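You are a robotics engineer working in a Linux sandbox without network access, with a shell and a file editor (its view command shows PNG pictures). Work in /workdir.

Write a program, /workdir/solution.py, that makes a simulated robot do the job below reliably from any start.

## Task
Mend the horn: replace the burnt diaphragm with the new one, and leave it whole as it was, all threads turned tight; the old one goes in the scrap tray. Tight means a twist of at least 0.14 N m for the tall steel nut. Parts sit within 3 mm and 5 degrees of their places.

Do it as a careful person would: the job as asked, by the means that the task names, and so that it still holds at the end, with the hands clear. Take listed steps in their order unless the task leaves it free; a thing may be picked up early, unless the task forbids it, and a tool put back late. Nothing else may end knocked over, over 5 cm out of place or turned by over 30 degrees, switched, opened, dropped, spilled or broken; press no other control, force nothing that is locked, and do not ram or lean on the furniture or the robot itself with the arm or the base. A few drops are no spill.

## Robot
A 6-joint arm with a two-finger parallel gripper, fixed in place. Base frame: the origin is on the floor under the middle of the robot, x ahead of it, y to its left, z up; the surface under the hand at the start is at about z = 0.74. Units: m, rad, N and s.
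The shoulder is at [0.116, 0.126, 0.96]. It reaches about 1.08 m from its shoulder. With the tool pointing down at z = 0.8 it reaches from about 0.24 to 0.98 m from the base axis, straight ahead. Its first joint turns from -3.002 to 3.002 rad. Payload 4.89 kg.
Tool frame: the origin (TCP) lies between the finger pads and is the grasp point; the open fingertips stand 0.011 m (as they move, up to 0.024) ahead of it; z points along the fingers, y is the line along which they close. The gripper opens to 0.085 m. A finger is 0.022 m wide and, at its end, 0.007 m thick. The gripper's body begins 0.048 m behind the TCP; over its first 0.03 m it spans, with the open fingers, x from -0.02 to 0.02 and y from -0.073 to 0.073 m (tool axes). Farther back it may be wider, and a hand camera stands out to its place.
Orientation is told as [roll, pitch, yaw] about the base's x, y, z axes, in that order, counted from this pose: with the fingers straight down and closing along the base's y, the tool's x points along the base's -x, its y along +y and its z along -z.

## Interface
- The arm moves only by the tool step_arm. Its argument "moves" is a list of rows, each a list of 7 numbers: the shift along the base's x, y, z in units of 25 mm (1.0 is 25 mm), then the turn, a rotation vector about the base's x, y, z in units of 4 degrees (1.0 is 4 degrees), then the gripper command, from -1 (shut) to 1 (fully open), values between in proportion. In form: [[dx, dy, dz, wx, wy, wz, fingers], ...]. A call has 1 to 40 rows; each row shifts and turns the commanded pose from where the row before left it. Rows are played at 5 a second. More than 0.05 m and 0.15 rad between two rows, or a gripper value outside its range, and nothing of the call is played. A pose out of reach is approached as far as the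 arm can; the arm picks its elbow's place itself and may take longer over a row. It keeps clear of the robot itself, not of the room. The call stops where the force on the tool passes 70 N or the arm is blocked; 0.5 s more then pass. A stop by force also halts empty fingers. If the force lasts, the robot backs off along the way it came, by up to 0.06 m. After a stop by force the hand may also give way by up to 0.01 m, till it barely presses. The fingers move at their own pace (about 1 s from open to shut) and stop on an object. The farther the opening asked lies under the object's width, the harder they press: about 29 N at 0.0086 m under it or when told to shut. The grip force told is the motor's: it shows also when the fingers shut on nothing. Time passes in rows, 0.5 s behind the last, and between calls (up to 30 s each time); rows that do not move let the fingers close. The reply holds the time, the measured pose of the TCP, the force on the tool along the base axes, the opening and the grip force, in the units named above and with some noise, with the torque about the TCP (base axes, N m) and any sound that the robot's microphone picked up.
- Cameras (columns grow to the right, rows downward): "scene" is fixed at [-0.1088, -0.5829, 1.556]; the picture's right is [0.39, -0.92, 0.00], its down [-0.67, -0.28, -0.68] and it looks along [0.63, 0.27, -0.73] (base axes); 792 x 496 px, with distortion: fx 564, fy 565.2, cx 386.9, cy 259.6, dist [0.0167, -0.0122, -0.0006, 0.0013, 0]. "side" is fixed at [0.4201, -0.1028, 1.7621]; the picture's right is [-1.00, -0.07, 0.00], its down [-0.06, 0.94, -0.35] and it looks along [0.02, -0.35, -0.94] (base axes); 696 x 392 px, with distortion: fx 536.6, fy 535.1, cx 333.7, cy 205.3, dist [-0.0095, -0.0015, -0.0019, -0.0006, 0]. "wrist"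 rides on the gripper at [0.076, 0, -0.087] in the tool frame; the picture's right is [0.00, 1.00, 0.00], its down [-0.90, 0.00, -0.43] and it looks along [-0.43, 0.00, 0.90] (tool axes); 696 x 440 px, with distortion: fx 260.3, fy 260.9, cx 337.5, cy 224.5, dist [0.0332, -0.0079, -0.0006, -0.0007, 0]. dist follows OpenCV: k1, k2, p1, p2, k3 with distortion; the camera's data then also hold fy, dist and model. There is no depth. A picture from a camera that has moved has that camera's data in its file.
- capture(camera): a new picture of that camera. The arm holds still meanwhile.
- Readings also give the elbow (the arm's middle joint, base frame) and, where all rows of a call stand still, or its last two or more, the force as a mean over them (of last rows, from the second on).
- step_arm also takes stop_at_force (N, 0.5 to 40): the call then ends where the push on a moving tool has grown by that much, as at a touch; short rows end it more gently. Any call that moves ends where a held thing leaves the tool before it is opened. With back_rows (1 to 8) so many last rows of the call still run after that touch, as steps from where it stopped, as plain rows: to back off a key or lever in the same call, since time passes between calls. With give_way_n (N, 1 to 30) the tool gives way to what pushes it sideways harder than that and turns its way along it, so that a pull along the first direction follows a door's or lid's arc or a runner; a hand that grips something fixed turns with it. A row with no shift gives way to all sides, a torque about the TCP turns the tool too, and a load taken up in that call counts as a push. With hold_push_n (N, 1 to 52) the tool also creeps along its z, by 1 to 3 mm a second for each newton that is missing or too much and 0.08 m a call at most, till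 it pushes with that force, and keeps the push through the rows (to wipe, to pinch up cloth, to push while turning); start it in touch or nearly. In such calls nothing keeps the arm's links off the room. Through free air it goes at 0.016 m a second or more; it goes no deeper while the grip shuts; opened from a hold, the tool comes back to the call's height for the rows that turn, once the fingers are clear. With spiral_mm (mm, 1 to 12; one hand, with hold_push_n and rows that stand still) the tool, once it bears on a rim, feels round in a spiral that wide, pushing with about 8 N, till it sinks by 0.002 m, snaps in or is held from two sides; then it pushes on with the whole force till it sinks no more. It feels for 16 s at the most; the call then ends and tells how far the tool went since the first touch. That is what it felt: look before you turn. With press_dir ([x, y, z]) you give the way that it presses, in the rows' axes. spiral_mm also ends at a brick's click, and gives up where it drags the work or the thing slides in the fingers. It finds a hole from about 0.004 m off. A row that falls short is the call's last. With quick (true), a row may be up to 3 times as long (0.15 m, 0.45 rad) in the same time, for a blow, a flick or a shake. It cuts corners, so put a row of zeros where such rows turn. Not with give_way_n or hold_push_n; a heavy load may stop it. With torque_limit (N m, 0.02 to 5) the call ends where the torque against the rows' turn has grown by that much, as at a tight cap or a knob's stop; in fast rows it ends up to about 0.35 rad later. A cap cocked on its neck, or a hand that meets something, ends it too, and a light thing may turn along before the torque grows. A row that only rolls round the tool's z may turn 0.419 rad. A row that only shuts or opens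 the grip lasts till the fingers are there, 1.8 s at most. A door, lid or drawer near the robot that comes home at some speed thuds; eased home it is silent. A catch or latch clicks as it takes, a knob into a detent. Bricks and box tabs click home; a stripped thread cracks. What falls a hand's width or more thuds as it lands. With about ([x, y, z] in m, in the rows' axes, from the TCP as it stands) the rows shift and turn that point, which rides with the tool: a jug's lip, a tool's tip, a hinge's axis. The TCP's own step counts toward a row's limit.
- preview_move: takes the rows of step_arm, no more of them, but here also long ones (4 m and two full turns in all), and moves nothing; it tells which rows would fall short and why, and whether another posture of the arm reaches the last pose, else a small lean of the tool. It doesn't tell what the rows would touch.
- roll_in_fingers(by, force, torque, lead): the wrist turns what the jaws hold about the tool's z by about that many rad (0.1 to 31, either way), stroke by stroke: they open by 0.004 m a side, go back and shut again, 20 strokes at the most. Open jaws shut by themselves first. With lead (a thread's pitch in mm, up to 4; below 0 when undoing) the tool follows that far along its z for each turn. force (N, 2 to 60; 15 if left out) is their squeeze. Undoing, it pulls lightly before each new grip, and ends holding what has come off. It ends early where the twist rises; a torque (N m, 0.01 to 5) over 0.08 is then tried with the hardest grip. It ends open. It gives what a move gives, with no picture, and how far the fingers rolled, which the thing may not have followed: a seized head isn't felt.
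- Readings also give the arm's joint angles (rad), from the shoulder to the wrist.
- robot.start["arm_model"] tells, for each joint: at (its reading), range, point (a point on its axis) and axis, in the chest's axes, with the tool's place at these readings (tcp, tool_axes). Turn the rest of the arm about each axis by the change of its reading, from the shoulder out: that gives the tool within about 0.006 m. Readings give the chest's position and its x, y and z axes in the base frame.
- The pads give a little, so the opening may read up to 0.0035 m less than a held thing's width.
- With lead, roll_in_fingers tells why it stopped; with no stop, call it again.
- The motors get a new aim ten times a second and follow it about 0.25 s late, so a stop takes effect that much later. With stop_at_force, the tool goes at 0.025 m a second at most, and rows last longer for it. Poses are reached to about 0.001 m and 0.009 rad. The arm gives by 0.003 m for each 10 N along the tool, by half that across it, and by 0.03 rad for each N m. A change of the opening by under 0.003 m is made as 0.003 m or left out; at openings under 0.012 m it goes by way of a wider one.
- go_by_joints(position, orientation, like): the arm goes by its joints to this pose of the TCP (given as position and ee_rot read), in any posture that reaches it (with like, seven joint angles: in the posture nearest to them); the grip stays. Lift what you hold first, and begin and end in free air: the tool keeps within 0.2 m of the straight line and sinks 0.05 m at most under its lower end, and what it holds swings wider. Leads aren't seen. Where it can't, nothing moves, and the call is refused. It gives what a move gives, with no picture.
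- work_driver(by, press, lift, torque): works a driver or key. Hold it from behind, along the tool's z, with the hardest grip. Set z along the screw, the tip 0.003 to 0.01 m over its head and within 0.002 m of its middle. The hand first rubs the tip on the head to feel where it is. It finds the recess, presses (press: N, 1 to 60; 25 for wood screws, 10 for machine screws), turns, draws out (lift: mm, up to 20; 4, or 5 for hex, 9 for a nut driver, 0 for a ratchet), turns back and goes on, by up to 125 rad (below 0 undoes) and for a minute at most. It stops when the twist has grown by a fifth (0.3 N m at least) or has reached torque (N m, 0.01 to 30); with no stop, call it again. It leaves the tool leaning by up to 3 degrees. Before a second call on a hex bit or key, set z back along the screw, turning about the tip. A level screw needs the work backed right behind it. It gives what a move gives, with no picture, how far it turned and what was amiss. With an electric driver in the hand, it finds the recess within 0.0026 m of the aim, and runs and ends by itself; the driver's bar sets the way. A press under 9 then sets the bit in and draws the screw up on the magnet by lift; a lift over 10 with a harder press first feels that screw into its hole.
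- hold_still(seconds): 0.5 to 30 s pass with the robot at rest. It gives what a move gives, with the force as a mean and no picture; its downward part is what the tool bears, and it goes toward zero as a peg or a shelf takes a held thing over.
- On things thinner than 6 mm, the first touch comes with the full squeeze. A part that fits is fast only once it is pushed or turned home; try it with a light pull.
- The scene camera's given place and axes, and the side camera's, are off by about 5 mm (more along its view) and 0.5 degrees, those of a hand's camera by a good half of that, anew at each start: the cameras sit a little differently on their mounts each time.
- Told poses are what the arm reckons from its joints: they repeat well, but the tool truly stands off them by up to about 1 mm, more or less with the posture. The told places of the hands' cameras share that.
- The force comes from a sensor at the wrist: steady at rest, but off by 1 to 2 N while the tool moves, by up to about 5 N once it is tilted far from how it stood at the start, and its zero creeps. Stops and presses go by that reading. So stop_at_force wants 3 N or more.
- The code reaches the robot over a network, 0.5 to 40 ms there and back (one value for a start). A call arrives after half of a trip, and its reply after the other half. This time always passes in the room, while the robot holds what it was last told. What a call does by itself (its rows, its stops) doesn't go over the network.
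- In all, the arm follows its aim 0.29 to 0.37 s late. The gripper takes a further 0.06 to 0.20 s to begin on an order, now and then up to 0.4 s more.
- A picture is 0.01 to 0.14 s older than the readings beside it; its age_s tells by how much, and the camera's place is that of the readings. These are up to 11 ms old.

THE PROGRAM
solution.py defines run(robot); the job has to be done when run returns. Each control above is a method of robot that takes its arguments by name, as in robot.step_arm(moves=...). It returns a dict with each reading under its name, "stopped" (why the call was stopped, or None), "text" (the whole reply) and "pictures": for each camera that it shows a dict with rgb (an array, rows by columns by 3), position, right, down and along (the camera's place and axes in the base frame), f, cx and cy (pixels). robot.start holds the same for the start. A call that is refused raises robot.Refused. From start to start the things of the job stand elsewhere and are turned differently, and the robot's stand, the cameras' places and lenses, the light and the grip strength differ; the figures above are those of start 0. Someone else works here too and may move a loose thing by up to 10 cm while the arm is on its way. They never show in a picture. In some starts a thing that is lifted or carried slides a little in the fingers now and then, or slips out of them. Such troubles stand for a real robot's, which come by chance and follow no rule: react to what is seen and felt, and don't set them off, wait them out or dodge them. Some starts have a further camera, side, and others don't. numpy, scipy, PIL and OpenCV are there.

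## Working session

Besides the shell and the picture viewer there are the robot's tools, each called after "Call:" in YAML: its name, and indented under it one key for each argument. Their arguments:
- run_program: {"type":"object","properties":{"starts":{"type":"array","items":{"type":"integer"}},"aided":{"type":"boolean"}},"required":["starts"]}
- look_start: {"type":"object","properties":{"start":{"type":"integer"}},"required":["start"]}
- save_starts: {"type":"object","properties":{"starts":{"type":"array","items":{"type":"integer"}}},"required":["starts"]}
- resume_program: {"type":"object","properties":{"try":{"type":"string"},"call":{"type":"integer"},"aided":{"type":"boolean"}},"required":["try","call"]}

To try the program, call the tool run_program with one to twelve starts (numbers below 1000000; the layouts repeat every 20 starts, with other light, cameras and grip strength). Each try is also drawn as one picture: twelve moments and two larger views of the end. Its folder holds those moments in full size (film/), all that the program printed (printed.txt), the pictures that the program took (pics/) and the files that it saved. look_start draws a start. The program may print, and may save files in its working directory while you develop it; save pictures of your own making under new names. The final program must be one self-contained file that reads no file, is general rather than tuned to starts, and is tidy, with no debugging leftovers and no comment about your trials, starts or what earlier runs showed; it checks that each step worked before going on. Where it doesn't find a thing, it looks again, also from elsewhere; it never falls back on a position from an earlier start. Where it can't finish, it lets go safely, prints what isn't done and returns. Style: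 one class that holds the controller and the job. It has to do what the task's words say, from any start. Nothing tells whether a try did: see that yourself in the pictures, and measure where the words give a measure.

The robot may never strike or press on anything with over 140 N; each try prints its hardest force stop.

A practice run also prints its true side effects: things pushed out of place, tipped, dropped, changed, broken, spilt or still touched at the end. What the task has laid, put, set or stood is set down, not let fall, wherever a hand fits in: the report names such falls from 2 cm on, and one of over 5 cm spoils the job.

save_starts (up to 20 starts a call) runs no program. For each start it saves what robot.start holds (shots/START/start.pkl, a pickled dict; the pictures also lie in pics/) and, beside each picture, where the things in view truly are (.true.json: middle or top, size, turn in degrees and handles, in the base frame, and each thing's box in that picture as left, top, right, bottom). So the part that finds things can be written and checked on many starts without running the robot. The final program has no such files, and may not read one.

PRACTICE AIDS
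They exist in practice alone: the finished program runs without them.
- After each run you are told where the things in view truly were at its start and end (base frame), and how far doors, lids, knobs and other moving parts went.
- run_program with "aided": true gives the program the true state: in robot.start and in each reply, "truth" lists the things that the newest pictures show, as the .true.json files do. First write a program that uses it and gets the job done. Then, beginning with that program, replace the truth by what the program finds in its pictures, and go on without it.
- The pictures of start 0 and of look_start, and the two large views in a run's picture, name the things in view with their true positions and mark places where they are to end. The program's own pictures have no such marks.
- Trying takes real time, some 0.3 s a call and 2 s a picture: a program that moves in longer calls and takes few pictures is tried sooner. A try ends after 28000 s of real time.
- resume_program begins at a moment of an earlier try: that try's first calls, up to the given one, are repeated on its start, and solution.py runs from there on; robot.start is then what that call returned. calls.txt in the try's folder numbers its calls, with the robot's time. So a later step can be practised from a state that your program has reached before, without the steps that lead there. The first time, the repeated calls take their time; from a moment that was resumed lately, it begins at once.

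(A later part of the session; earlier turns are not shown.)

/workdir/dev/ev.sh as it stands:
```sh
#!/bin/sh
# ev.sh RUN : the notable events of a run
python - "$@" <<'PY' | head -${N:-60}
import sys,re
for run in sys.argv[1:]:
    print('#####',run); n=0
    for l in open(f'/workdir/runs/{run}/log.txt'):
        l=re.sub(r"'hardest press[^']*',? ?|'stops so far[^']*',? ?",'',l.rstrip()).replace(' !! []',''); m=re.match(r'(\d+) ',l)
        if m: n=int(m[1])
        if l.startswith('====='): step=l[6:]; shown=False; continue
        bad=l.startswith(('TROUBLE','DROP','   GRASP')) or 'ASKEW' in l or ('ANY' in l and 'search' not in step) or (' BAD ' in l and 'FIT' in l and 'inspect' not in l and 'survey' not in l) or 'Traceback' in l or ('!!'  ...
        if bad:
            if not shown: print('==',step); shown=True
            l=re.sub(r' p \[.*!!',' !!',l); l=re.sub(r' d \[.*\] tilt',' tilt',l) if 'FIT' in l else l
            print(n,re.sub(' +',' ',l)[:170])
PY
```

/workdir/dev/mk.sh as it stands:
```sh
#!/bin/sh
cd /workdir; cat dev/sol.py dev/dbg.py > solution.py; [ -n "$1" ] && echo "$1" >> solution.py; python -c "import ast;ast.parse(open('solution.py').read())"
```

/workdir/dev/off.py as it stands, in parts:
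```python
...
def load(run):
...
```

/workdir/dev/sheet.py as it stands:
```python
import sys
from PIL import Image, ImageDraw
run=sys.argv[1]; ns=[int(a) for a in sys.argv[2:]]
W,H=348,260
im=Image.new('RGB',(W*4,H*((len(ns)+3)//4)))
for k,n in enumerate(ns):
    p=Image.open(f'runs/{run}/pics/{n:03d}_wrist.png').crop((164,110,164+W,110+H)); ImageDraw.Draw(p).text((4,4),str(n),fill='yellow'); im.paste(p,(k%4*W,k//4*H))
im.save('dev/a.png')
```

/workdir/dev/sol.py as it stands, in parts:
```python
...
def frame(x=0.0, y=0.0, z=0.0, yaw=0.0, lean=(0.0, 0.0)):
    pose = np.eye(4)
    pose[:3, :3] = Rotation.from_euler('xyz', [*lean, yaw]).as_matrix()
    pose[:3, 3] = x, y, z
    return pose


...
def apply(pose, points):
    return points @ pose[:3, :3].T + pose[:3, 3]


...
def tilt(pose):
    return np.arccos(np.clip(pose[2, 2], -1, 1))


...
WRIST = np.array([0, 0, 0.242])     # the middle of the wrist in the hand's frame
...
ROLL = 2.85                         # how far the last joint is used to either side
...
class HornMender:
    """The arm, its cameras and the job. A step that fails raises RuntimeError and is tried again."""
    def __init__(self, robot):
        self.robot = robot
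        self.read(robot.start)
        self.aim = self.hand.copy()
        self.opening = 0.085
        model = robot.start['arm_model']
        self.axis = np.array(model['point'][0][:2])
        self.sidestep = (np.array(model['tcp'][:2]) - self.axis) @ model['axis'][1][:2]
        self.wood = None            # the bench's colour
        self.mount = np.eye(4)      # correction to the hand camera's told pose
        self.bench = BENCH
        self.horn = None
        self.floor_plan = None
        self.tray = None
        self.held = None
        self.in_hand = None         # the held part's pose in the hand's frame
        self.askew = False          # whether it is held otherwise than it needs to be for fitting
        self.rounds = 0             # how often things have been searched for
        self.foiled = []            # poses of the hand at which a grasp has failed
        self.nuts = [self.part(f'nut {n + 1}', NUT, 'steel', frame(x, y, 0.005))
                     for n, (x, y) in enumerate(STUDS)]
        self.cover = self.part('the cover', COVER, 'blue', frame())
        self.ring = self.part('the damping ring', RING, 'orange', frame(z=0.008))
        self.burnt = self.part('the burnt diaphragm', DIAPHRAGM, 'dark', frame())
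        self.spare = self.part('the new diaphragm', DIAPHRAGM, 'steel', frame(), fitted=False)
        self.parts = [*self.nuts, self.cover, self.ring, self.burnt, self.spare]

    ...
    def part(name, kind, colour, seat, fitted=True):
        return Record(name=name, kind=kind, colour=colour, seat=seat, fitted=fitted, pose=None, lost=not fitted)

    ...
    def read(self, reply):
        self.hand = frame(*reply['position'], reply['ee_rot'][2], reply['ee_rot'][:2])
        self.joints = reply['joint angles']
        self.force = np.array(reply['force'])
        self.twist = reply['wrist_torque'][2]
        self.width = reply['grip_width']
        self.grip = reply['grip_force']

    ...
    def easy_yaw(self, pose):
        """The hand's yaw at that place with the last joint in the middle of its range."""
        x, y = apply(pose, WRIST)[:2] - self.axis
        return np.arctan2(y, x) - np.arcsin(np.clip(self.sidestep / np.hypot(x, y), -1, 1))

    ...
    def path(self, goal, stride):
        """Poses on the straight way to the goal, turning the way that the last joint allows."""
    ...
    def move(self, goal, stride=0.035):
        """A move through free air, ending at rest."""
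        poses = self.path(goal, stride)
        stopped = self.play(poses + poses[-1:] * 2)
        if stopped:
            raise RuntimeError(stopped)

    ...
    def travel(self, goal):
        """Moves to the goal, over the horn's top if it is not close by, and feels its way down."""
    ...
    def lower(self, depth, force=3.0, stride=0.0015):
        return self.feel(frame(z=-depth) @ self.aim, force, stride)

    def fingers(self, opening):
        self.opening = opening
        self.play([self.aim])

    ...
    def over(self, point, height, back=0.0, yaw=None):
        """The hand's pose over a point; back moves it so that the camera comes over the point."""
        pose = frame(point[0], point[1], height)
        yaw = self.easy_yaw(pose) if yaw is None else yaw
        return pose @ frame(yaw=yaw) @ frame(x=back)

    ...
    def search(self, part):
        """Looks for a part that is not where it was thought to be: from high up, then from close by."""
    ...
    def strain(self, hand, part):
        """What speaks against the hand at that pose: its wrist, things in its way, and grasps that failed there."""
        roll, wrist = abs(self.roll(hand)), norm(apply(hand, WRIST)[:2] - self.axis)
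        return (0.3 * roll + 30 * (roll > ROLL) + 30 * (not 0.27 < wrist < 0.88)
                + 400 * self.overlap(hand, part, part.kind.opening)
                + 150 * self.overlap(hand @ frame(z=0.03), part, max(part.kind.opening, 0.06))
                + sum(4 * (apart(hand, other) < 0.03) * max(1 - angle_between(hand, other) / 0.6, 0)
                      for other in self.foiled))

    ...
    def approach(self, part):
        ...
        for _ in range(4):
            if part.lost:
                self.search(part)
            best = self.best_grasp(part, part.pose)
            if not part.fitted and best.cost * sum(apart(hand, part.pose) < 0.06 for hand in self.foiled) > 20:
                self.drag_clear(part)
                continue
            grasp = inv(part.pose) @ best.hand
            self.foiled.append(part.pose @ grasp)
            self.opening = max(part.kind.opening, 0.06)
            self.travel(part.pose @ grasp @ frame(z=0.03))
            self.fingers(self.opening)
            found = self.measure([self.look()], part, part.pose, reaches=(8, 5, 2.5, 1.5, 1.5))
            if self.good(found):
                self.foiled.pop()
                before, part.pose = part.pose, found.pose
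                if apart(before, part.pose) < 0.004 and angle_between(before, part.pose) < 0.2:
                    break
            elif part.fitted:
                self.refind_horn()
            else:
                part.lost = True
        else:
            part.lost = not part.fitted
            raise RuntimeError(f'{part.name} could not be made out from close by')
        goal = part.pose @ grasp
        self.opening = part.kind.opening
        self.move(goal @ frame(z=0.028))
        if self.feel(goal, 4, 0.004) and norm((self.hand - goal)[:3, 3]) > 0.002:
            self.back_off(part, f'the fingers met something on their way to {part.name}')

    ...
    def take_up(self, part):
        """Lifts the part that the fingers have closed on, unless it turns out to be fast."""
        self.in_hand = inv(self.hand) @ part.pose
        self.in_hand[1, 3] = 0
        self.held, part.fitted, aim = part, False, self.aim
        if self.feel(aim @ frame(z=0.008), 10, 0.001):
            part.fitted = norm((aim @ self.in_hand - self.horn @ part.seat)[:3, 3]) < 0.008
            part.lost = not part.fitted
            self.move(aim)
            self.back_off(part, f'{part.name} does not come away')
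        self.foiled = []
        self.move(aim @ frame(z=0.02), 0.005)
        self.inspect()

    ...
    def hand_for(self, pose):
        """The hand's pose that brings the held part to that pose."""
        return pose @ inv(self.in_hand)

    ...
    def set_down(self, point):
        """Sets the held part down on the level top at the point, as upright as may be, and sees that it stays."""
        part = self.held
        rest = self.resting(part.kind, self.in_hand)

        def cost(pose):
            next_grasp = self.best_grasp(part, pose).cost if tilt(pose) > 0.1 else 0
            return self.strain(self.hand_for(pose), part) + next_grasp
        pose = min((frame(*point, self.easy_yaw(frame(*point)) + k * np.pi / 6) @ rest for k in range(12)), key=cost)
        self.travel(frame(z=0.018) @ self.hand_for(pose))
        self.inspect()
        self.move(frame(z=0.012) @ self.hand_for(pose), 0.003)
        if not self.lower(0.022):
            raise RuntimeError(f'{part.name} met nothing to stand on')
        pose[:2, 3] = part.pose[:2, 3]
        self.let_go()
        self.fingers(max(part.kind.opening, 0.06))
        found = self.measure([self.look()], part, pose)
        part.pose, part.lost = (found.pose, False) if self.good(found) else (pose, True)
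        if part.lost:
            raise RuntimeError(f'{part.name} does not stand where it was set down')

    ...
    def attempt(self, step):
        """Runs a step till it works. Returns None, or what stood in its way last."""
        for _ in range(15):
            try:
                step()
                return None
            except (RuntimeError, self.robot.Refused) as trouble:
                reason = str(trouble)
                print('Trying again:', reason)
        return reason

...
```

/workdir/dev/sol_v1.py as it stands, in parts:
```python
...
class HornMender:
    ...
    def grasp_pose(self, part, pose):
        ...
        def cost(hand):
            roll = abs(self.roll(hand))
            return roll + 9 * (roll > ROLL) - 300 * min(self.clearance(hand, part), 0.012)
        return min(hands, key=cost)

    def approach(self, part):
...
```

View /workdir/dev/a.png

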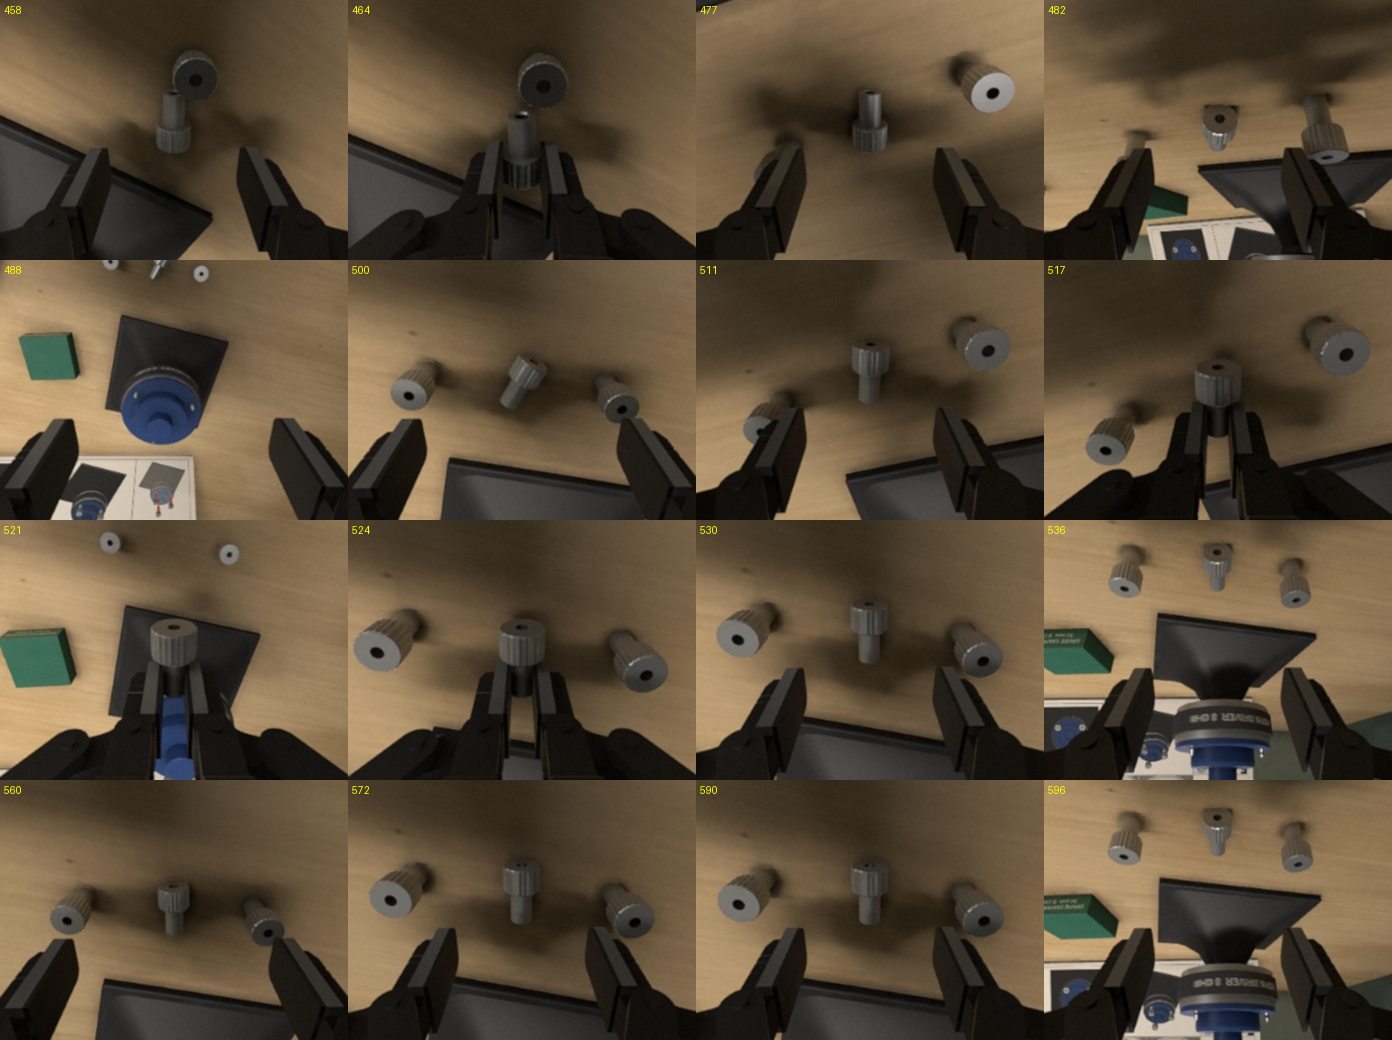

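```bash
cd /workdir; python - <<'E'
import json,sys,numpy as np
sys.path.insert(0,'dev'); from sol import *
np.set_printoptions(precision=3,suppress=True)
import pickle
st=pickle.load(open('shots/9/start.pkl','rb')) if __import__('os').path.exists('shots/9/start.pkl') else None
m=st['arm_model']; print(np.array(m['point'])[:3],np.array(m['axis'])[:3],m['tcp'],m['range'], st['chest position'])
cam=np.eye(4); cam[:3,:3]=Rotation.from_matrix(np.array([[0,1,0],[-0.9,0,-0.43],[-0.43,0,0.9]]).T).as_matrix(); cam[:3,3]=[0.076,0,-0.087]
cam=np.diag([-1,1,-1,1.])@cam
for n in [458,477,482,511,530,536,590,596,656,715,739,745,1399]:
    j=json.load(open(f'runs/026_start29/pics/{n}_wrist.json')); T=np.eye(4); T[:3,:3]=Rotation.from_matrix(np.array([j['right'],j['down'],j['along']]).T).as_matrix(); T[:3,3]=j['position']
    H=T@inv(cam); w=apply(H,WRIST)
    print(n,H[:3,3],'tilt %.2f'%tilt(H),'z',H[:3,2],'wrist',w,'r %.3f'%norm(w[:2]-m['point'][0][:2]),'aim pt',apply(H,np.array([0,0,-0.05])))
E
sed -n '482,496p' runs/026_start29/calls.txt
```

```text
[[0.06  0.    0.   ]
 [0.048 0.137 0.   ]
 [0.048 0.137 0.   ]] [[ 0.     0.     1.   ]
 [-0.089  0.996  0.   ]
 [ 0.     0.     0.   ]] [0.5319, 0.1768, 0.1001] [[-2.96706, 2.96706], [-1.65806, 1.95477], [0.0, 0.0], [0.03491, 2.86234], [-1.15192, 4.76475], [-2.96706, 2.96706], [-3.05433, 3.05433]] [0.0001, -0.0001, 0.9602]
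458 [0.45  0.281 0.799] tilt 0.00 z [ 0.002 -0.     1.   ] wrist [0.451 0.281 1.041] r 0.482 aim pt [0.45  0.281 0.749]
477 [0.415 0.216 0.8  ] tilt 0.00 z [-0.002 -0.     1.   ] wrist [0.414 0.216 1.042] r 0.415 aim pt [0.415 0.216 0.75 ]
482 [0.389 0.222 0.792] tilt 0.60 z [-0.544  0.147  0.826] wrist [0.257 0.258 0.992] r 0.324 aim pt [0.416 0.215 0.75 ]
511 [0.432 0.211 0.799] tilt 0.00 z [0.002 0.003 1.   ] wrist [0.433 0.212 1.041] r 0.429 aim pt [0.432 0.211 0.749]
530 [0.433 0.218 0.799] tilt 0.00 z [0.003 0.    1.   ] wrist [0.434 0.219 1.041] r 0.433 aim pt [0.433 0.218 0.749]
536 [0.389 0.208 0.858] tilt 0.60 z [-0.547 -0.126  0.827] wrist [0.257 0.178 1.058] r 0.265 aim pt [0.416 0.215 0.816]
590 [0.432 0.218 0.799] tilt 0.00 z [0.002 0.004 1.   ] wrist [0.433 0.219 1.041] r 0.432 aim pt [0.432 0.218 0.749]
596 [0.388 0.209 0.853] tilt 0.60 z [-0.555 -0.11   0.824] wrist [0.254 0.182 1.052] r 0.266 aim pt [0.416 0.215 0.811]
656 [0.39  0.208 0.843] tilt 0.60 z [-0.552 -0.115  0.826] wrist [0.256 0.181 1.043] r 0.267 aim pt [0.418 0.214 0.802]
715 [0.389 0.208 0.791] tilt 0.59 z [-0.549 -0.103  0.83 ] wrist [0.257 0.183 0.992] r 0.269 aim pt [0.417 0.214 0.75 ]
739 [0.419 0.215 0.815] tilt 0.00 z [0.004 0.003 1.   ] wrist [0.42  0.215 1.057] r 0.419 aim pt [0.419 0.215 0.765]
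745 [0.418 0.216 0.804] tilt 0.01 z [0.004 0.003 1.   ] wrist [0.419 0.217 1.046] r 0.419 aim pt [0.418 0.216 0.754]
1399 [0.389 0.204 0.856] tilt 0.60 z [-0.551 -0.105  0.828] wrist [0.256 0.179 1.056] r 0.266 aim pt [0.417 0.21  0.815]
482 873.1 s step_arm
483 873.9 s step_arm
484 873.9 s capture
485 875.1 s step_arm
486 877.4 s step_arm
487 878.8 s step_arm
488 880.0 s step_arm
489 881.8 s step_arm
490 883.4 s step_arm
491 886.6 s step_arm
492 888.6 s step_arm
493 890.0 s step_arm
494 890.8 s step_arm
495 891.8 s step_arm
496 891.8 s capture
```

```bash
cd /workdir; cat dev/sol.py > solution.py; cat >> solution.py <<'E'

def run(robot):
    import pickle
    m = HornMender(robot)
    m.travel(m.over((0.42, 0.215), 0.955))
    out = []
    def preview(goal):
        poses = m.path(frame(z=0.955 - goal[2, 3]) @ goal, 0.035); keep = m.aim; m.aim = poses[-1]
        poses += m.path(goal, 0.02); m.aim = keep
        rows, last = [], m.aim
        for pose in poses:
            shift = (pose[:3, 3] - last[:3, 3]); turn = Rotation.from_matrix(pose[:3, :3] @ last[:3, :3].T).as_rotvec()
            rows.append([*(shift / 0.025).tolist(), *(np.degrees(turn) / 4).tolist(), 1]); last = pose
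        return robot.preview_move(moves=rows[:40])
    first = True
    for lean in (0, 0.3, 0.6, 0.95):
        for bearing in (np.pi, 2.3, -2.3, 1.57, -1.57) if lean else (0,):
            for roll in (0, 2.5):
                line_ = []
                for r in (0.26, 0.29, 0.32, 0.35, 0.38, 0.41, 0.44, 0.47):
                    p = frame(0.06 + r * np.cos(0.5), r * np.sin(0.5), 0.765)
                    yaw = m.easy_yaw(p)
                    goal = p @ frame(yaw=yaw + bearing, lean=(0, lean)) @ frame(yaw=-bearing + roll)
                    o = preview(goal)
                    if first: print({k: v for k, v in o.items() if k != 'pictures'}); first = False
                    out.append((lean, bearing, roll, r, goal, o['text']))
    pickle.dump(out, open('prev.pkl', 'wb'))
E
```

```text
(no output)
```

Call:
run_program:
  starts: [9]
  aided: true

```text
start 9: the program ran to its end; ended at 3 s after 257 calls; force stops 0; side effects: none; picture: runs/028_start9/film.png
truly, at the start (base frame, m): new diaphragm middle [0.589, 0.083, 0.773], turned -49.0 degrees; blue rear cover middle [0.584, 0.26, 0.864], turned -90.0 degrees; tall steel nut middle [0.626, 0.26, 0.866], turned -90.0 degrees; tall steel nut middle [0.563, 0.296, 0.866], turned -90.0 degrees; tall steel nut middle [0.563, 0.224, 0.866], turned -90.0 degrees; scrap tray top [0.469, -0.066, 0.744], turned -107.0 degrees; horn body middle [0.584, 0.26, 0.799], turned -90.0 degrees; green spares carton middle [0.589, 0.083, 0.752], turned -74.0 degrees; scrap tray middle [0.469, -0.066, 0.751], turned -107.0 degrees; horn tweeter leaflet middle [0.879, 0.176, 0.873], turned -76.0 degrees
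truly, at the end (base frame, m): new diaphragm middle [0.589, 0.083, 0.773], turned -49.0 degrees; blue rear cover middle [0.584, 0.26, 0.864], turned -90.0 degrees; tall steel nut middle [0.626, 0.26, 0.866], turned -90.0 degrees; tall steel nut middle [0.563, 0.296, 0.866], turned -90.0 degrees; tall steel nut middle [0.563, 0.224, 0.866], turned -90.0 degrees; scrap tray top [0.469, -0.066, 0.744], turned -107.0 degrees; horn body middle [0.584, 0.26, 0.799], turned -90.0 degrees; green spares carton middle [0.589, 0.083, 0.752], turned -74.0 degrees; scrap tray middle [0.469, -0.066, 0.751], turned -107.0 degrees
{'stopped': None, 'text': "would fall short: row 13, 14, 15 (row 13: the arm would meet the robot's body; short by 0.005 m and 0.0 rad; no clear posture reaches the last pose from here; it does with the tool turned by [-0.262, 0.017, 0.0] rad about the base axes)", 'would fall short': "row 13, 14, 15 (row 13: the arm would meet the robot's body; short by 0.005 m and 0.0 rad; no clear posture reaches the last pose from here; it does with the tool turned by [-0.262, 0.017, 0.0] rad about the base axes)", 'truth': [{'name': 'new diaphragm', 'centre': [0.589, 0.083, 0.773], 'size': [0.056, 0.06, 0.018], 'yaw': -49.0, 'tilt': 0, 'foot_top_z': [0.764, 0.782]}, {'name': 'blue rear cover', 'centre': [0.584, 0.26, 0.864], 'size': [0.102, 0.102, 0.038], 'yaw': -90.0, 'tilt': 0, 'foot_top_z': [0.845, 0.883]}, {'name': 'tall steel nut', 'centre': [0.626, 0.26, 0.866], 'size': [0.02, 0.02, 0.033], 'yaw': -90.0, 'tilt': 0, 'foot_top_z': [0.85, 0.883]}, {'name': 'tall steel nut', 'centre': [0.563, 0.296, 0.866], 'size': [0.02, 0.02, 0.033], 'yaw': -90.0, 'tilt': 0, 'foot_top_z': [0.85, 0.883]}, {'name': 'tall steel nut', 'centre': [0.563, 0.224, 0.866], 'size': [0.02, 0.02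, 0.033], 'yaw': -90.0, 'tilt': 0, 'foot_top_z': [0.85, 0.883]}, {'name': 'scrap tray', 'top': [0.469, -0.066, 0.744], 'size': [0.124, 0.099], 'yaw': -107.0}, {'name': 'horn body', 'centre': [0.584, 0.26, 0.799], 'size': [0.17, 0.17, 0.118], 'yaw': -90.0, 'tilt': 0, 'foot_top_z': [0.74, 0.858]}, {'name': 'green spares carton', 'centre': [0.589, 0.083, 0.752], 'size': [0.07, 0.07, 0.024], 'yaw': -74.0, 'tilt': 0, 'foot_top_z': [0.74, 0.764]}, {'name': 'scrap tray', 'centre': [0.469, -0.066, 0.751], 'size': [0.13, 0.105, 0.022], 'yaw': -107.0, 'tilt': 0, 'foot_top_z': [0.74, 0.762]}]}
```

```bash
cd /workdir; cp dev/sol.py solution.py; python - <<'E'
import pickle,re,sys,numpy as np,collections
sys.path.insert(0,'dev'); from sol import *
out=pickle.load(open('runs/028_start9/prev.pkl','rb'))
rows=collections.OrderedDict(); why=collections.Counter()
for lean,b,roll,r,goal,t in out:
    w=norm(apply(goal,WRIST)[:2]-(0.06,0))
    m=re.search(r'\(row \d+: ([^;]*);',t); k=m[1] if m else 'ok'; why[k]+=1
    rows.setdefault((lean,round(b,1),roll),[]).append('%3.0f%s'%(w*1000,'.' if k=='ok' else 'B' if 'body' in k else 'J' if 'joint' in k else 'S' if 'itself' in k else '?'))
for k,v in rows.items(): print(k,' '.join(v))
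print(why)
E
```

```text
(0, 0, 0) 260B 290. 320. 350. 380. 410. 440. 470.
(0, 0, 2.5) 260B 290. 320. 350. 380. 410. 440. 470.
(0.3, 3.1, 0) 202B 229B 257B 285. 314. 343. 373. 402.
(0.3, 3.1, 2.5) 202B 229B 257B 285. 314. 343. 373. 402.
(0.3, 2.3, 0) 256B 281B 307. 333. 360. 388. 416. 444.
(0.3, 2.3, 2.5) 256B 281B 307. 333. 360. 388. 416. 444.
(0.3, -2.3, 0) 193B 225B 256B 287. 318. 349. 380. 411.
(0.3, -2.3, 2.5) 193B 225B 256B 287. 318. 349. 380. 411.
(0.3, 1.6, 0) 303. 329. 356. 383. 411. 439. 467. 495.
(0.3, 1.6, 2.5) 303. 329. 356. 383. 411. 439. 467. 495.
(0.3, -1.6, 0) 231B 265B 297. 329. 361. 393. 424. 455.
(0.3, -1.6, 2.5) 231B 265B 297. 329. 361. 393. 424. 455.
(0.6, 3.1, 0) 159B 180B 204B 230B 257B 284. 313. 341.
(0.6, 3.1, 2.5) 159B 180B 204B 230B 257B 284. 313. 341.
(0.6, 2.3, 0) 270B 289. 309. 331. 354. 379. 404. 430.
(0.6, 2.3, 2.5) 270B 289. 309. 331. 354. 379. 404. 430.
(0.6, -2.3, 0) 136B 169B 202B 235B 267B 298. 330. 361.
(0.6, -2.3, 2.5) 136B 169B 202B 235B 267B 298. 330. 361.
(0.6, 1.6, 0) 351. 373. 397. 422. 447. 473. 499. 526.
(0.6, 1.6, 2.5) 351. 373. 397. 422. 447. 473. 499. 526.
(0.6, -1.6, 0) 223B 257B 291. 323. 356. 388. 419. 451.
(0.6, -1.6, 2.5) 223B 257J 291. 323. 356. 388. 419. 451.
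(0.95, 3.1, 0) 136B 147B 164B 184B 208B 233B 260B 287.
(0.95, 3.1, 2.5) 136B 147B 164B 184B 208B 233B 260B 287.
(0.95, 2.3, 0) 295. 308. 323. 340. 359. 380. 402. 425.
(0.95, 2.3, 2.5) 295. 308. 323. 340. 359. 380. 402. 425.
(0.95, -2.3, 0)  93B 127B 160B 193B 225B 257B 288. 320.
(0.95, -2.3, 2.5)  93B 127B 160B 193B 225B 257B 288. 320.
(0.95, 1.6, 0) 399. 419. 440. 463. 486. 510. 534. 559.
(0.95, 1.6, 2.5) 399. 419. 440. 463. 486. 510. 534. 559.
(0.95, -1.6, 0) 232B 265B 297. 330. 361. 393. 424. 455.
(0.95, -1.6, 2.5) 232B 265. 297. 330. 361. 393. 424. 455.
Counter({'ok': 179, "the arm would meet the robot's body": 76, 'joint 6 at its end (1 is at the shoulder)': 1})
```

```bash
cd /workdir; python dev/sheet.py 026_start29 715 721 724 728 734 739 745 752 1065 1071 1075 1083; sed -n '/^6[45][0-9] /p' runs/026_start29/calls.txt | awk '{printf "%s:%s:%s ", $1,$2,substr($4,1,1)}'
```

```text
640:1170.3:c 641:1172.7:s 642:1173.9:s 643:1173.9:c 644:1176.5:s 645:1183.8:s 646:1183.8:c 647:1185.5:s 648:1188.2:s 649:1189.5:s 650:1191.3:s 651:1192.7:s 652:1192.7:c 653:1195.2:s 654:1197.2:s 655:1204.3:s 656:1205.1:s 657:1205.2:c 658:1206.4:s 659:1208.6:s 
```

View /workdir/dev/a.png

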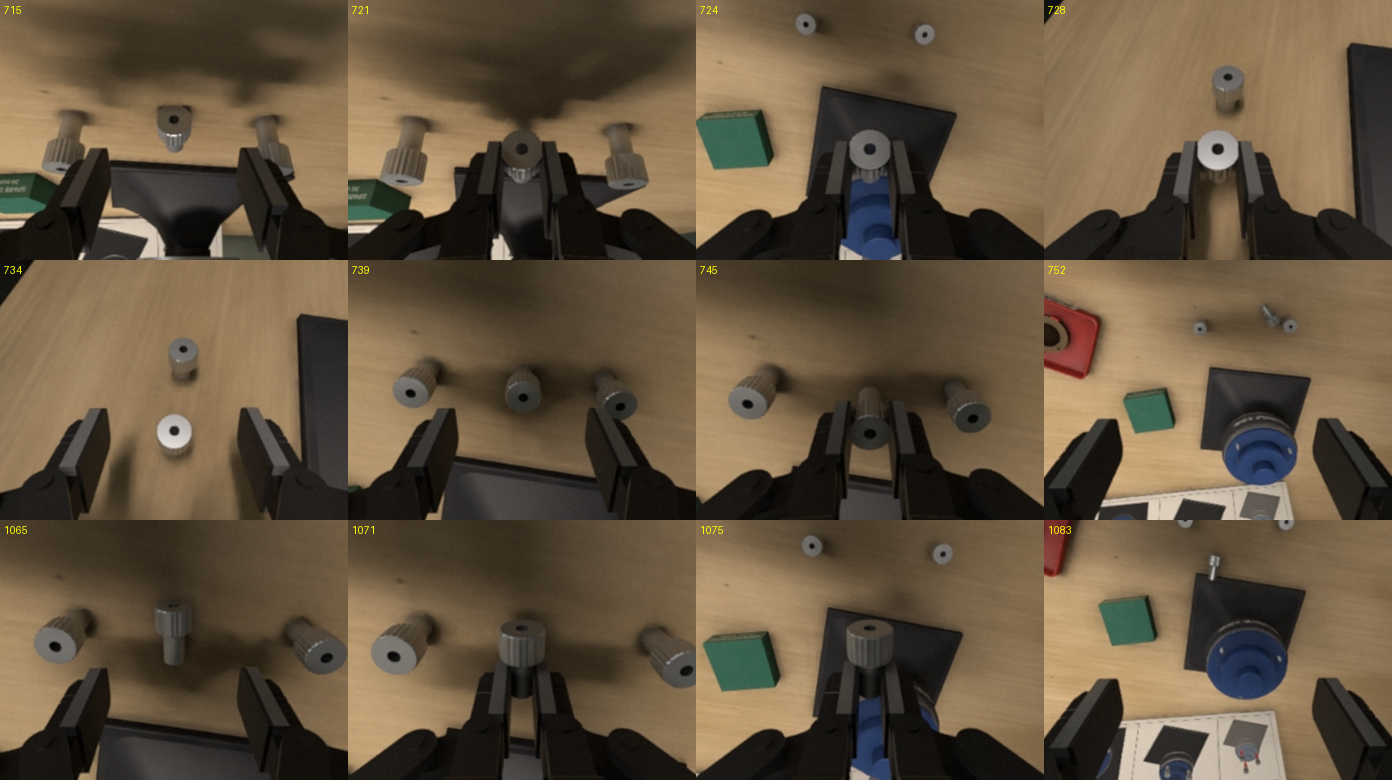

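```bash
cd /workdir; python - <<'E'
s=open('dev/sol.py').read()
def rep(a,b):
    global s
    assert s.count(a)==1,a
    s=s.replace(a,b)
rep("""        roll, wrist = abs(self.roll(hand)), norm(apply(hand, WRIST)[:2] - self.axis)
        return (0.3 * roll + 30 * (roll > ROLL) + 30 * (not 0.27 < wrist < 0.88)
""","""        roll = abs(self.roll(hand))
        wrists = norm(apply(hand, WRIST + [(0, 0, 0), (0, 0, 0.03)])[:, :2] - self.axis, axis=1)
        return (0.3 * roll + 30 * (roll > ROLL) + 1000 * (max(0.295 - wrists.min(), 0) + max(wrists.max() - 0.87, 0))
""")
rep("""            self.travel(part.pose @ grasp @ frame(z=0.03))
            self.fingers(self.opening)
""","""            self.travel(best.hand @ frame(z=0.03))
            if norm((self.hand - best.hand @ frame(z=0.03))[:3, 3]) > 0.005:
                continue
            self.fingers(self.opening)
""")
rep("""            self.foiled.append(part.pose @ grasp)
""","""            self.foiled.append(best.hand)
""")
rep("""        self.foiled = []
        self.move(aim @ frame(z=0.02), 0.005)
""","""        self.move(aim @ frame(z=0.02), 0.005)
""")
rep("""        if not self.lower(0.022):
            raise RuntimeError(f'{part.name} met nothing to stand on')
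""","""        if not self.lower(0.022):
            self.foiled.append(self.hand_for(pose))
            raise RuntimeError(f'{part.name} met nothing to stand on')
""")
rep("""        for _ in range(15):
            try:
""","""        self.foiled = []
        for _ in range(15):
            try:
""")
rep("""# poses of the hand at which a grasp has failed""","""# poses of the hand that have failed in the present step""")
rep("""its wrist, things in its way, and grasps that failed there.""","""its wrist's reach, things in its way, and failures there.""")
rep("""could not be made out from close by""","""could not be reached and made out from close by""")
open('dev/sol.py','w').write(s)
E
grep -n "foiled" dev/sol.py; awk 'length>120{print FILENAME":"FNR": "length}' dev/sol.py; sh dev/mk.sh "INJECT = {'steel nut': 0.1, 'cover': 0.04, 'damping': 0.04, 'diaphragm': 0.02, 'most': 4}; SALT = 3"
```

```text
169:        self.foiled = []            # poses of the hand that have failed in the present step
958:                      for other in self.foiled))
1015:            if not part.fitted and best.cost * sum(apart(hand, part.pose) < 0.06 for hand in self.foiled) > 20:
1019:            self.foiled.append(best.hand)
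1027:                self.foiled.pop()
1046:        self.foiled = []
1062:        self.foiled.append(self.aim)
1157:            self.foiled.append(self.hand_for(pose))
1335:        self.foiled = []
```

Call:
run_program:
  starts: [9,3,0,7,15,18]
  aided: true

```text
start 9: the program ran to its end; ended at 1330 s after 750 calls; force stops 0; side effects: none; picture: runs/029_start9/film.png
truly, at the start (base frame, m): new diaphragm middle [0.589, 0.083, 0.773], turned -49.0 degrees; blue rear cover middle [0.584, 0.26, 0.864], turned -90.0 degrees; tall steel nut middle [0.626, 0.26, 0.866], turned -90.0 degrees; tall steel nut middle [0.563, 0.296, 0.866], turned -90.0 degrees; tall steel nut middle [0.563, 0.224, 0.866], turned -90.0 degrees; scrap tray top [0.469, -0.066, 0.744], turned -107.0 degrees; horn body middle [0.584, 0.26, 0.799], turned -90.0 degrees; green spares carton middle [0.589, 0.083, 0.752], turned -74.0 degrees; scrap tray middle [0.469, -0.066, 0.751], turned -107.0 degrees; horn tweeter leaflet middle [0.879, 0.176, 0.873], turned -76.0 degrees
truly, at the end (base frame, m): new diaphragm middle [0.584, 0.26, 0.851], turned -90.0 degrees; blue rear cover middle [0.584, 0.26, 0.864], turned -90.0 degrees; tall steel nut middle [0.626, 0.26, 0.866], turned 166.0 degrees; tall steel nut middle [0.563, 0.296, 0.866], turned 16.0 degrees; tall steel nut middle [0.563, 0.223, 0.866], turned -2.0 degrees; burnt diaphragm middle [0.467, -0.071, 0.753], turned -117.0 degrees; scrap tray top [0.469, -0.066, 0.744], turned -107.0 degrees; horn body middle [0.584, 0.26, 0.799], turned -90.0 degrees; green spares carton middle [0.589, 0.083, 0.752], turned -74.0 degrees; horn tweeter leaflet middle [0.879, 0.176, 0.873], turned -76.0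 degrees; scrap tray middle [0.469, -0.066, 0.751], turned -107.0 degrees
Trying again: nut 1 has left the fingers
Trying again: the cover has left the fingers
Trying again: the damping ring has left the fingers
Trying again: the burnt diaphragm has left the fingers
The horn is mended.

start 3: the program ran to its end; ended at 1180 s after 595 calls; force stops 0; side effects: none; picture: runs/029_start3/film.png
truly, at the start (base frame, m): new diaphragm middle [0.516, 0.072, 0.773], turned -67.0 degrees; blue rear cover middle [0.584, 0.26, 0.864], turned -90.0 degrees; tall steel nut middle [0.626, 0.26, 0.866], turned -90.0 degrees; tall steel nut middle [0.563, 0.296, 0.866], turned -90.0 degrees; tall steel nut middle [0.563, 0.224, 0.866], turned -90.0 degrees; scrap tray top [0.53, -0.06, 0.744], turned -70.0 degrees; horn body middle [0.584, 0.26, 0.799], turned -90.0 degrees
truly, at the end (base frame, m): new diaphragm middle [0.585, 0.26, 0.851], turned -90.0 degrees; blue rear cover middle [0.896, 0.208, 0.761], turned -116.0 degrees; tall steel nut middle [0.419, 0.214, 0.756], turned -131.0 degrees; tall steel nut middle [0.414, 0.274, 0.756], turned -125.0 degrees; tall steel nut middle [0.429, 0.159, 0.756], turned -143.0 degrees; burnt diaphragm middle [0.532, -0.06, 0.753], turned -114.0 degrees; scrap tray top [0.53, -0.06, 0.744], turned -70.0 degrees; horn tweeter leaflet middle [0.894, -0.041, 0.873], turned -95.0 degrees; horn body middle [0.584, 0.26, 0.799], turned -90.0 degrees
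Trying again: the cover has left the fingers
Trying again: the cover has left the fingers
Trying again: the damping ring has left the fingers
Trying again: the cover has left the fingers
Trying again: the hand met something on its way down
Trying again: the hand met something on its way down
Trying again: the hand met something on its way down
Trying again: the hand met something on its way down
Trying again: the hand met something on its way down
Trying again: the hand met something on its way down
Trying again: the hand met something on its way down
Trying again: the hand met something on its way down
Trying again: the hand met something on its way down
Trying again: the hand met something on its way down
Trying again: the hand met something on its way down
Trying again: the hand met something on its way down
Trying again: the hand met something on its way down
Trying again: the hand met something on its way down
Stopped: the hand met something on its way down. Not done: putting on the cover, screwing on nut 1, screwing on nut 2, screwing on nut 3, checking nut 1, checking nut 2, checking nut 3

start 0: the program ran to its end; ended at 1770 s after 953 calls; force stops 0; side effects: none; picture: runs/029_start0/film.png
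truly, at the start (base frame, m): new diaphragm middle [0.412, -0.386, 0.773], turned -135.0 degrees; blue rear cover middle [0.597, -0.3, 0.864], turned -135.0 degrees; tall steel nut middle [0.626, -0.33, 0.866], turned -135.0 degrees; tall steel nut middle [0.608, -0.259, 0.866], turned -135.0 degrees; tall steel nut middle [0.556, -0.311, 0.866], turned -135.0 degrees; scrap tray top [0.273, -0.462, 0.744], turned -116.0 degrees; horn body middle [0.597, -0.3, 0.799], turned -135.0 degrees
truly, at the end (base frame, m): new diaphragm middle [0.598, -0.3, 0.851], turned -135.0 degrees; blue rear cover middle [0.598, -0.299, 0.864], turned -135.0 degrees; tall steel nut middle [0.628, -0.33, 0.866], turned -98.0 degrees; tall steel nut middle [0.609, -0.259, 0.866], turned 86.0 degrees; tall steel nut middle [0.558, -0.311, 0.866], turned -12.0 degrees; burnt diaphragm middle [0.273, -0.463, 0.753], turned -170.0 degrees; scrap tray top [0.273, -0.462, 0.744], turned -116.0 degrees; horn body middle [0.598, -0.3, 0.799], turned -135.0 degrees; green spares carton middle [0.412, -0.386, 0.752], turned -160.0 degrees; horn tweeter leaflet middle [0.765, -0.567, 0.873], turned -138.0 degrees; scrap tray middle [0.273, -0.462, 0.751], turned -116.0 degrees
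Trying again: nut 3 has left the fingers
Trying again: nut 3 has left the fingers
Trying again: the damping ring has left the fingers
Trying again: nut 1 has left the fingers
Trying again: nut 1 has left the fingers
Trying again: nut 1 has left the fingers
Trying again: nut 2 has left the fingers
Trying again: nut 3 has slid in the fingers
The horn is mended.

start 7: the program ran to its end; ended at 1553 s after 844 calls; force stops 0; side effects: none; picture: runs/029_start7/film.png
truly, at the start (base frame, m): new diaphragm middle [0.58, -0.002, 0.773], turned -64.0 degrees; blue rear cover middle [0.584, 0.21, 0.864], turned -90.0 degrees; tall steel nut middle [0.626, 0.21, 0.866], turned -90.0 degrees; tall steel nut middle [0.563, 0.246, 0.866], turned -90.0 degrees; tall steel nut middle [0.563, 0.174, 0.866], turned -90.0 degrees; scrap tray top [0.444, -0.126, 0.744], turned -78.0 degrees; horn body middle [0.584, 0.21, 0.799], turned -90.0 degrees
truly, at the end (base frame, m): new diaphragm middle [0.584, 0.21, 0.851], turned -90.0 degrees; blue rear cover middle [0.584, 0.21, 0.864], turned -90.0 degrees; tall steel nut middle [0.626, 0.21, 0.866], turned 154.0 degrees; tall steel nut middle [0.563, 0.246, 0.866], turned -31.0 degrees; tall steel nut middle [0.563, 0.173, 0.866], turned 15.0 degrees; burnt diaphragm middle [0.446, -0.127, 0.753], turned -127.0 degrees; scrap tray top [0.444, -0.126, 0.744], turned -78.0 degrees; horn body middle [0.584, 0.21, 0.799], turned -90.0 degrees; green spares carton middle [0.58, -0.002, 0.752], turned -89.0 degrees; horn tweeter leaflet middle [0.879, 0.058, 0.873], turned -79.0 degrees; scrap tray middle [0.444, -0.126, 0.751], turned -78.0 degrees
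Trying again: nut 1 has left the fingers
Trying again: the fingers met something on their way to nut 1
Trying again: nut 2 has left the fingers
Trying again: nut 2 has left the fingers
Trying again: nut 2 has left the fingers
The horn is mended.

start 15: the program ran to its end; ended at 3219 s after 1783 calls; force stops 0; side effects: none; picture: runs/029_start15/film.png
truly, at the start (base frame, m): new diaphragm middle [0.497, 0.1, 0.773], turned -68.0 degrees; blue rear cover middle [0.534, 0.26, 0.864], turned -90.0 degrees; tall steel nut middle [0.576, 0.26, 0.866], turned -90.0 degrees; tall steel nut middle [0.513, 0.297, 0.866], turned -90.0 degrees; tall steel nut middle [0.513, 0.224, 0.866], turned -90.0 degrees; scrap tray top [0.631, 0.039, 0.744], turned -81.0 degrees; scrap tray middle [0.631, 0.039, 0.751], turned -81.0 degrees; green spares carton middle [0.497, 0.1, 0.752], turned -93.0 degrees; horn tweeter leaflet middle [0.849, 0.131, 0.873], turned -93.0 degrees; blue relay middle [0.566, -0.202, 0.753], turned -98.0 degrees; horn body middle [0.534, 0.26, 0.799], turned -90.0 degrees; black thumb nut middle [0.516, -0.208, 0.75], turned -90.0 degrees; black thumb nut middle [0.469, -0.208, 0.75], turned -90.0 degrees; clamp disc middle [0.572, -0.28, 0.762], turned -90.0 degrees; rubber pad middle [0.486, -0.28, 0.762], turned -90.0 degrees; disc rest middle [0.529, -0.28, 0.75], turned -90.0 degrees
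truly, at the end (base frame, m): new diaphragm middle [0.53, 0.26, 0.851], turned -90.0 degrees; blue rear cover middle [0.53, 0.259, 0.864], turned -91.0 degrees; tall steel nut middle [0.572, 0.26, 0.866], turned 93.0 degrees; tall steel nut middle [0.509, 0.296, 0.866], turned 112.0 degrees; tall steel nut middle [0.509, 0.223, 0.866], turned -145.0 degrees; burnt diaphragm middle [0.631, 0.039, 0.753], turned -99.0 degrees; scrap tray top [0.631, 0.039, 0.744], turned -81.0 degrees; horn body middle [0.53, 0.26, 0.799], turned -90.0 degrees; green spares carton middle [0.497, 0.1, 0.752], turned -93.0 degrees; scrap tray middle [0.631, 0.039, 0.751], turned -81.0 degrees; horn tweeter leaflet middle [0.849, 0.131, 0.873], turned -93.0 degrees
Trying again: nut 2 has left the fingers
Trying again: the cover has left the fingers
Trying again: the cover has left the fingers
Trying again: the cover has left the fingers
Trying again: the cover is nowhere to be seen
Trying again: the cover is nowhere to be seen
Trying again: the cover is nowhere to be seen
Trying again: the cover is nowhere to be seen
Trying again: the new diaphragm does not go into its place
Trying again: nut 1 has left the fingers
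Trying again: nut 1 has left the fingers
Trying again: nut 1 has left the fingers
Trying again: nut 1 has left the fingers
Trying again: nut 2 does not go into its place
Trying again: nut 3 does not go into its place
The horn is mended.

start 18: the program ran to its end; ended at 1455 s after 786 calls; force stops 0; side effects: none; picture: runs/029_start18/film.png
truly, at the start (base frame, m): new diaphragm middle [0.689, -0.347, 0.773], turned -146.0 degrees; blue rear cover middle [0.774, -0.194, 0.864], turned -135.0 degrees; tall steel nut middle [0.803, -0.223, 0.866], turned -135.0 degrees; tall steel nut middle [0.784, -0.153, 0.866], turned -135.0 degrees; tall steel nut middle [0.733, -0.205, 0.866], turned -135.0 degrees; scrap tray top [0.507, -0.365, 0.744], turned -142.0 degrees; scrap tray middle [0.507, -0.365, 0.751], turned -142.0 degrees; black thumb nut middle [0.397, -0.479, 0.75], turned -135.0 degrees; green spares carton middle [0.689, -0.347, 0.752], turned -171.0 degrees; black thumb nut middle [0.43, -0.512, 0.75], turned -135.0 degrees; blue relay middle [0.47, -0.543, 0.753], turned -143.0 degrees; rubber pad middle [0.358, -0.542, 0.762], turned -135.0 degrees; horn body middle [0.774, -0.194, 0.799], turned -135.0 degrees; disc rest middle [0.388, -0.572, 0.75], turned -135.0 degrees; clamp disc middle [0.419, -0.602, 0.762], turned -135.0 degrees
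truly, at the end (base frame, m): new diaphragm middle [0.774, -0.194, 0.851], turned -134.0 degrees; blue rear cover middle [0.774, -0.194, 0.864], turned -135.0 degrees; tall steel nut middle [0.804, -0.224, 0.866], turned -83.0 degrees; tall steel nut middle [0.785, -0.153, 0.866], turned 149.0 degrees; tall steel nut middle [0.734, -0.205, 0.866], turned -84.0 degrees; burnt diaphragm middle [0.507, -0.366, 0.753], turned -143.0 degrees; scrap tray top [0.507, -0.365, 0.744], turned -142.0 degrees; horn body middle [0.774, -0.194, 0.799], turned -135.0 degrees; green spares carton middle [0.689, -0.347, 0.752], turned -171.0 degrees; horn tweeter leaflet middle [0.944, -0.463, 0.873], turned -134.0 degrees; scrap tray middle [0.507, -0.365, 0.751], turned -142.0 degrees
Trying again: nut 2 has left the fingers
Trying again: nut 2 has left the fingers
Trying again: the cover has left the fingers
Trying again: the cover has left the fingers
The horn is mended.
```

```bash
cd /workdir; N=36 sh dev/ev.sh 029_start3 | cut -c1-200; N=60 sh dev/ev.sh 029_start15 | cut -c1-150
```

```text
##### 029_start3
== take_off ['the cover']
242 DROP the cover move<take_up<pick<take_off<logged from [-0.23 -0.16 19.5 ]
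244 TROUBLE RuntimeError('the cover has left the fingers')
256  ANY high: 2
267  ANY close merit 0.75 the cover at [584. 261. 853.] tilt 0 true ([0.584, 0.26, 0.864], 0)
283 283 534.3 play<feel<lower<travel 15 !! ['stopped in row 12: the held thing left the tool; the commanded pose is now the measured one']
283 TROUBLE RuntimeError('the cover has left the fingers')
295  ANY high: 1
306  ANY close merit 0.78 the cover at [411. 380. 748.] tilt 0 true ([0.411, 0.38, 0.759], 0)
== put_on ['the damping ring']
410 DROP the damping ring move<rise<travel<bring_to_seat<put_on<logged from [-39.87 169.52 62.5 ]
411 411 767.5 play<move<rise<travel 1 !! ['heard: thud']
412 TROUBLE RuntimeError('the damping ring has left the fingers')
424  ANY high: 1
435  ANY close merit 0.85 the damping ring at [539. 426. 746.] tilt 0 true ([0.539, 0.426, 0.745], 180)
== put_on ['the cover']
473 DROP the cover move<travel<bring_to_seat<put_on<logged from [19.89 -0.34 61.2 ]
475 TROUBLE RuntimeError('the cover has left the fingers')
487  ANY high: 0
497  ANY high: 0
507  ANY high: 1
517  ANY close merit 0.71 the cover at [856. 212. 751.] tilt 4 true ([0.856, 0.213, 0.761], 3)
517  GRASP the cover at [ 272.02 -49.74 -102.65] tilt 4 cost 4918.6 lean 0.06 roll -3.0 overlap 10.0198
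520 TROUBLE RuntimeError('the hand met something on its way down')
520  GRASP the cover at [ 272.02 -49.74 -102.65] tilt 4 cost 4922.6 lean 0.06 roll -3.0 overlap 10.0198
520 DROP (drag) the cover
524 TROUBLE RuntimeError('the hand met something on its way down')
524  GRASP the cover at [ 272.02 -49.74 -102.65] tilt 4 cost 4918.6 lean 0.06 roll -3.0 overlap 10.0198
527 TROUBLE RuntimeError('the hand met something on its way down')
527  GRASP the cover at [ 272.02 -49.74 -102.65] tilt 4 cost 4922.6 lean 0.06 roll -3.0 overlap 10.0198
527 DROP (drag) the cover
531 TROUBLE RuntimeError('the hand met something on its way down')
531  GRASP the cover at [ 272.02 -49.74 -102.65] tilt 4 cost 4918.6 lean 0.06 roll -3.0 overlap 10.0198
534 TROUBLE RuntimeError('the hand met something on its way down')
534  GRASP the cover at [ 272.02 -49.74 -102.65] tilt 4 cost 4922.6 lean 0.06 roll -3.0 overlap 10.0198
##### 029_start15
== take_off ['nut 2']
161  INHAND steel nut true [ -0.02 0.05 -29.1 ] yaw -111 tilt 4 before [ 0. -0. -28.6] after [ -1.84 -0.28 -28.94] yaw -0.0 tilt 4.9 ASKEW
162 DROP nut 2 move<rise<travel<park<take_off<logged from [-18.15 36.12 64.61]
164 TROUBLE RuntimeError('nut 2 has left the fingers')
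176  ANY high: 1
187  ANY close merit 0.75 nut 2 at [512. 298. 872.] tilt 2 true ([0.512, 0.297, 0.871], 0)
== take_off ['nut 3']
264  INHAND steel nut true [ 0.5 -0.3 -28.79] yaw -111 tilt 1 before [ -1.38 -0.39 -28.85] after [ -1.58 -0.12 -28.85] yaw 0.0 tilt 3.6 ASKEW
== take_off ['the cover']
282 282 520.0 play<move<rise<travel 4 !! ['stopped in row 4: the held thing left the tool; the commanded pose is now the measured one']
282 TROUBLE RuntimeError('the cover has left the fingers')
294  ANY high: 0
304  ANY high: 0
314  ANY high: 2
325  ANY close merit 0.60 the cover at [532. 261. 853.] tilt 1 true ([0.532, 0.26, 0.866], 2)
337 337 632.6 play<move<rise<travel 4 !! ['stopped in row 4: the held thing left the tool; the commanded pose is now the measured one']
337 TROUBLE RuntimeError('the cover has left the fingers')
349  ANY high: 2
360  ANY close merit 0.66 the cover at [533. 261. 856.] tilt 5 true ([0.534, 0.26, 0.869], 5)
360  GRASP the cover at [0.67 0.81 2.97] tilt 5 cost 0.1 lean 0.09 roll 0.2 overlap 0.0000
370 DROP the cover move<take_up<pick<take_off<logged from [ 0.95 -0.16 14.16]
372 TROUBLE RuntimeError('the cover has left the fingers')
384  ANY high: 0
394  ANY high: 0
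404  ANY high: 0
414  ANY high: 0
414 TROUBLE RuntimeError('the cover is nowhere to be seen')
425  ANY high: 0
435  ANY high: 0
445  ANY high: 0
455  ANY high: 0
455 TROUBLE RuntimeError('the cover is nowhere to be seen')
466  ANY high: 0
476  ANY high: 0
486  ANY high: 0
496  ANY high: 1
507  ANY close merit 0.38 the cover at [528. 257. 861.] tilt 2 true ([0.532, 0.26, 0.864], 0)
507 TROUBLE RuntimeError('the cover is nowhere to be seen')
519  ANY high: 0
529  ANY high: 0
539  ANY high: 0
549  ANY high: 0
549 TROUBLE RuntimeError('the cover is nowhere to be seen')
560  ANY high: 0
570  ANY high: 0
580  ANY high: 1
592  ANY close merit 0.61 the cover at [531. 260. 851.] tilt 1 true ([0.532, 0.26, 0.864], 0)
== put_on ['the new diaphragm']
769 TROUBLE RuntimeError('the new diaphragm does not go into its place')
== screw_on ['nut 1']
858  FIT steel nut measure<approach<pick BAD shape 0.11 col 0.00 seen 0.78 tilt 0.0 ERR [-13.61 -58.22 0.9 ] yaw 103.8 tilt 0
870  ANY high: 2
881  ANY close merit 0.51 nut 1 at [306. 227. 746.] tilt 89 true ([0.31, 0.225, 0.749], 90)
881  GRASP nut 1 at [-203.56 -37.12 -99.32] tilt 90 cost 4.5 lean 0.00 roll 0.4 overlap 0.0000
891 891 1662.6 play<move<take_up<pick 5 !! ['stopped in row 5: the held thing left the tool; the commanded pose is now the measured one']
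891 TROUBLE RuntimeError('nut 1 has left the fingers')
903  ANY high: 0
913  ANY high: 1
924  ANY close merit 0.53 nut 1 at [314. 226. 746.] tilt 90 true ([0.318, 0.225, 0.749], 90)
```

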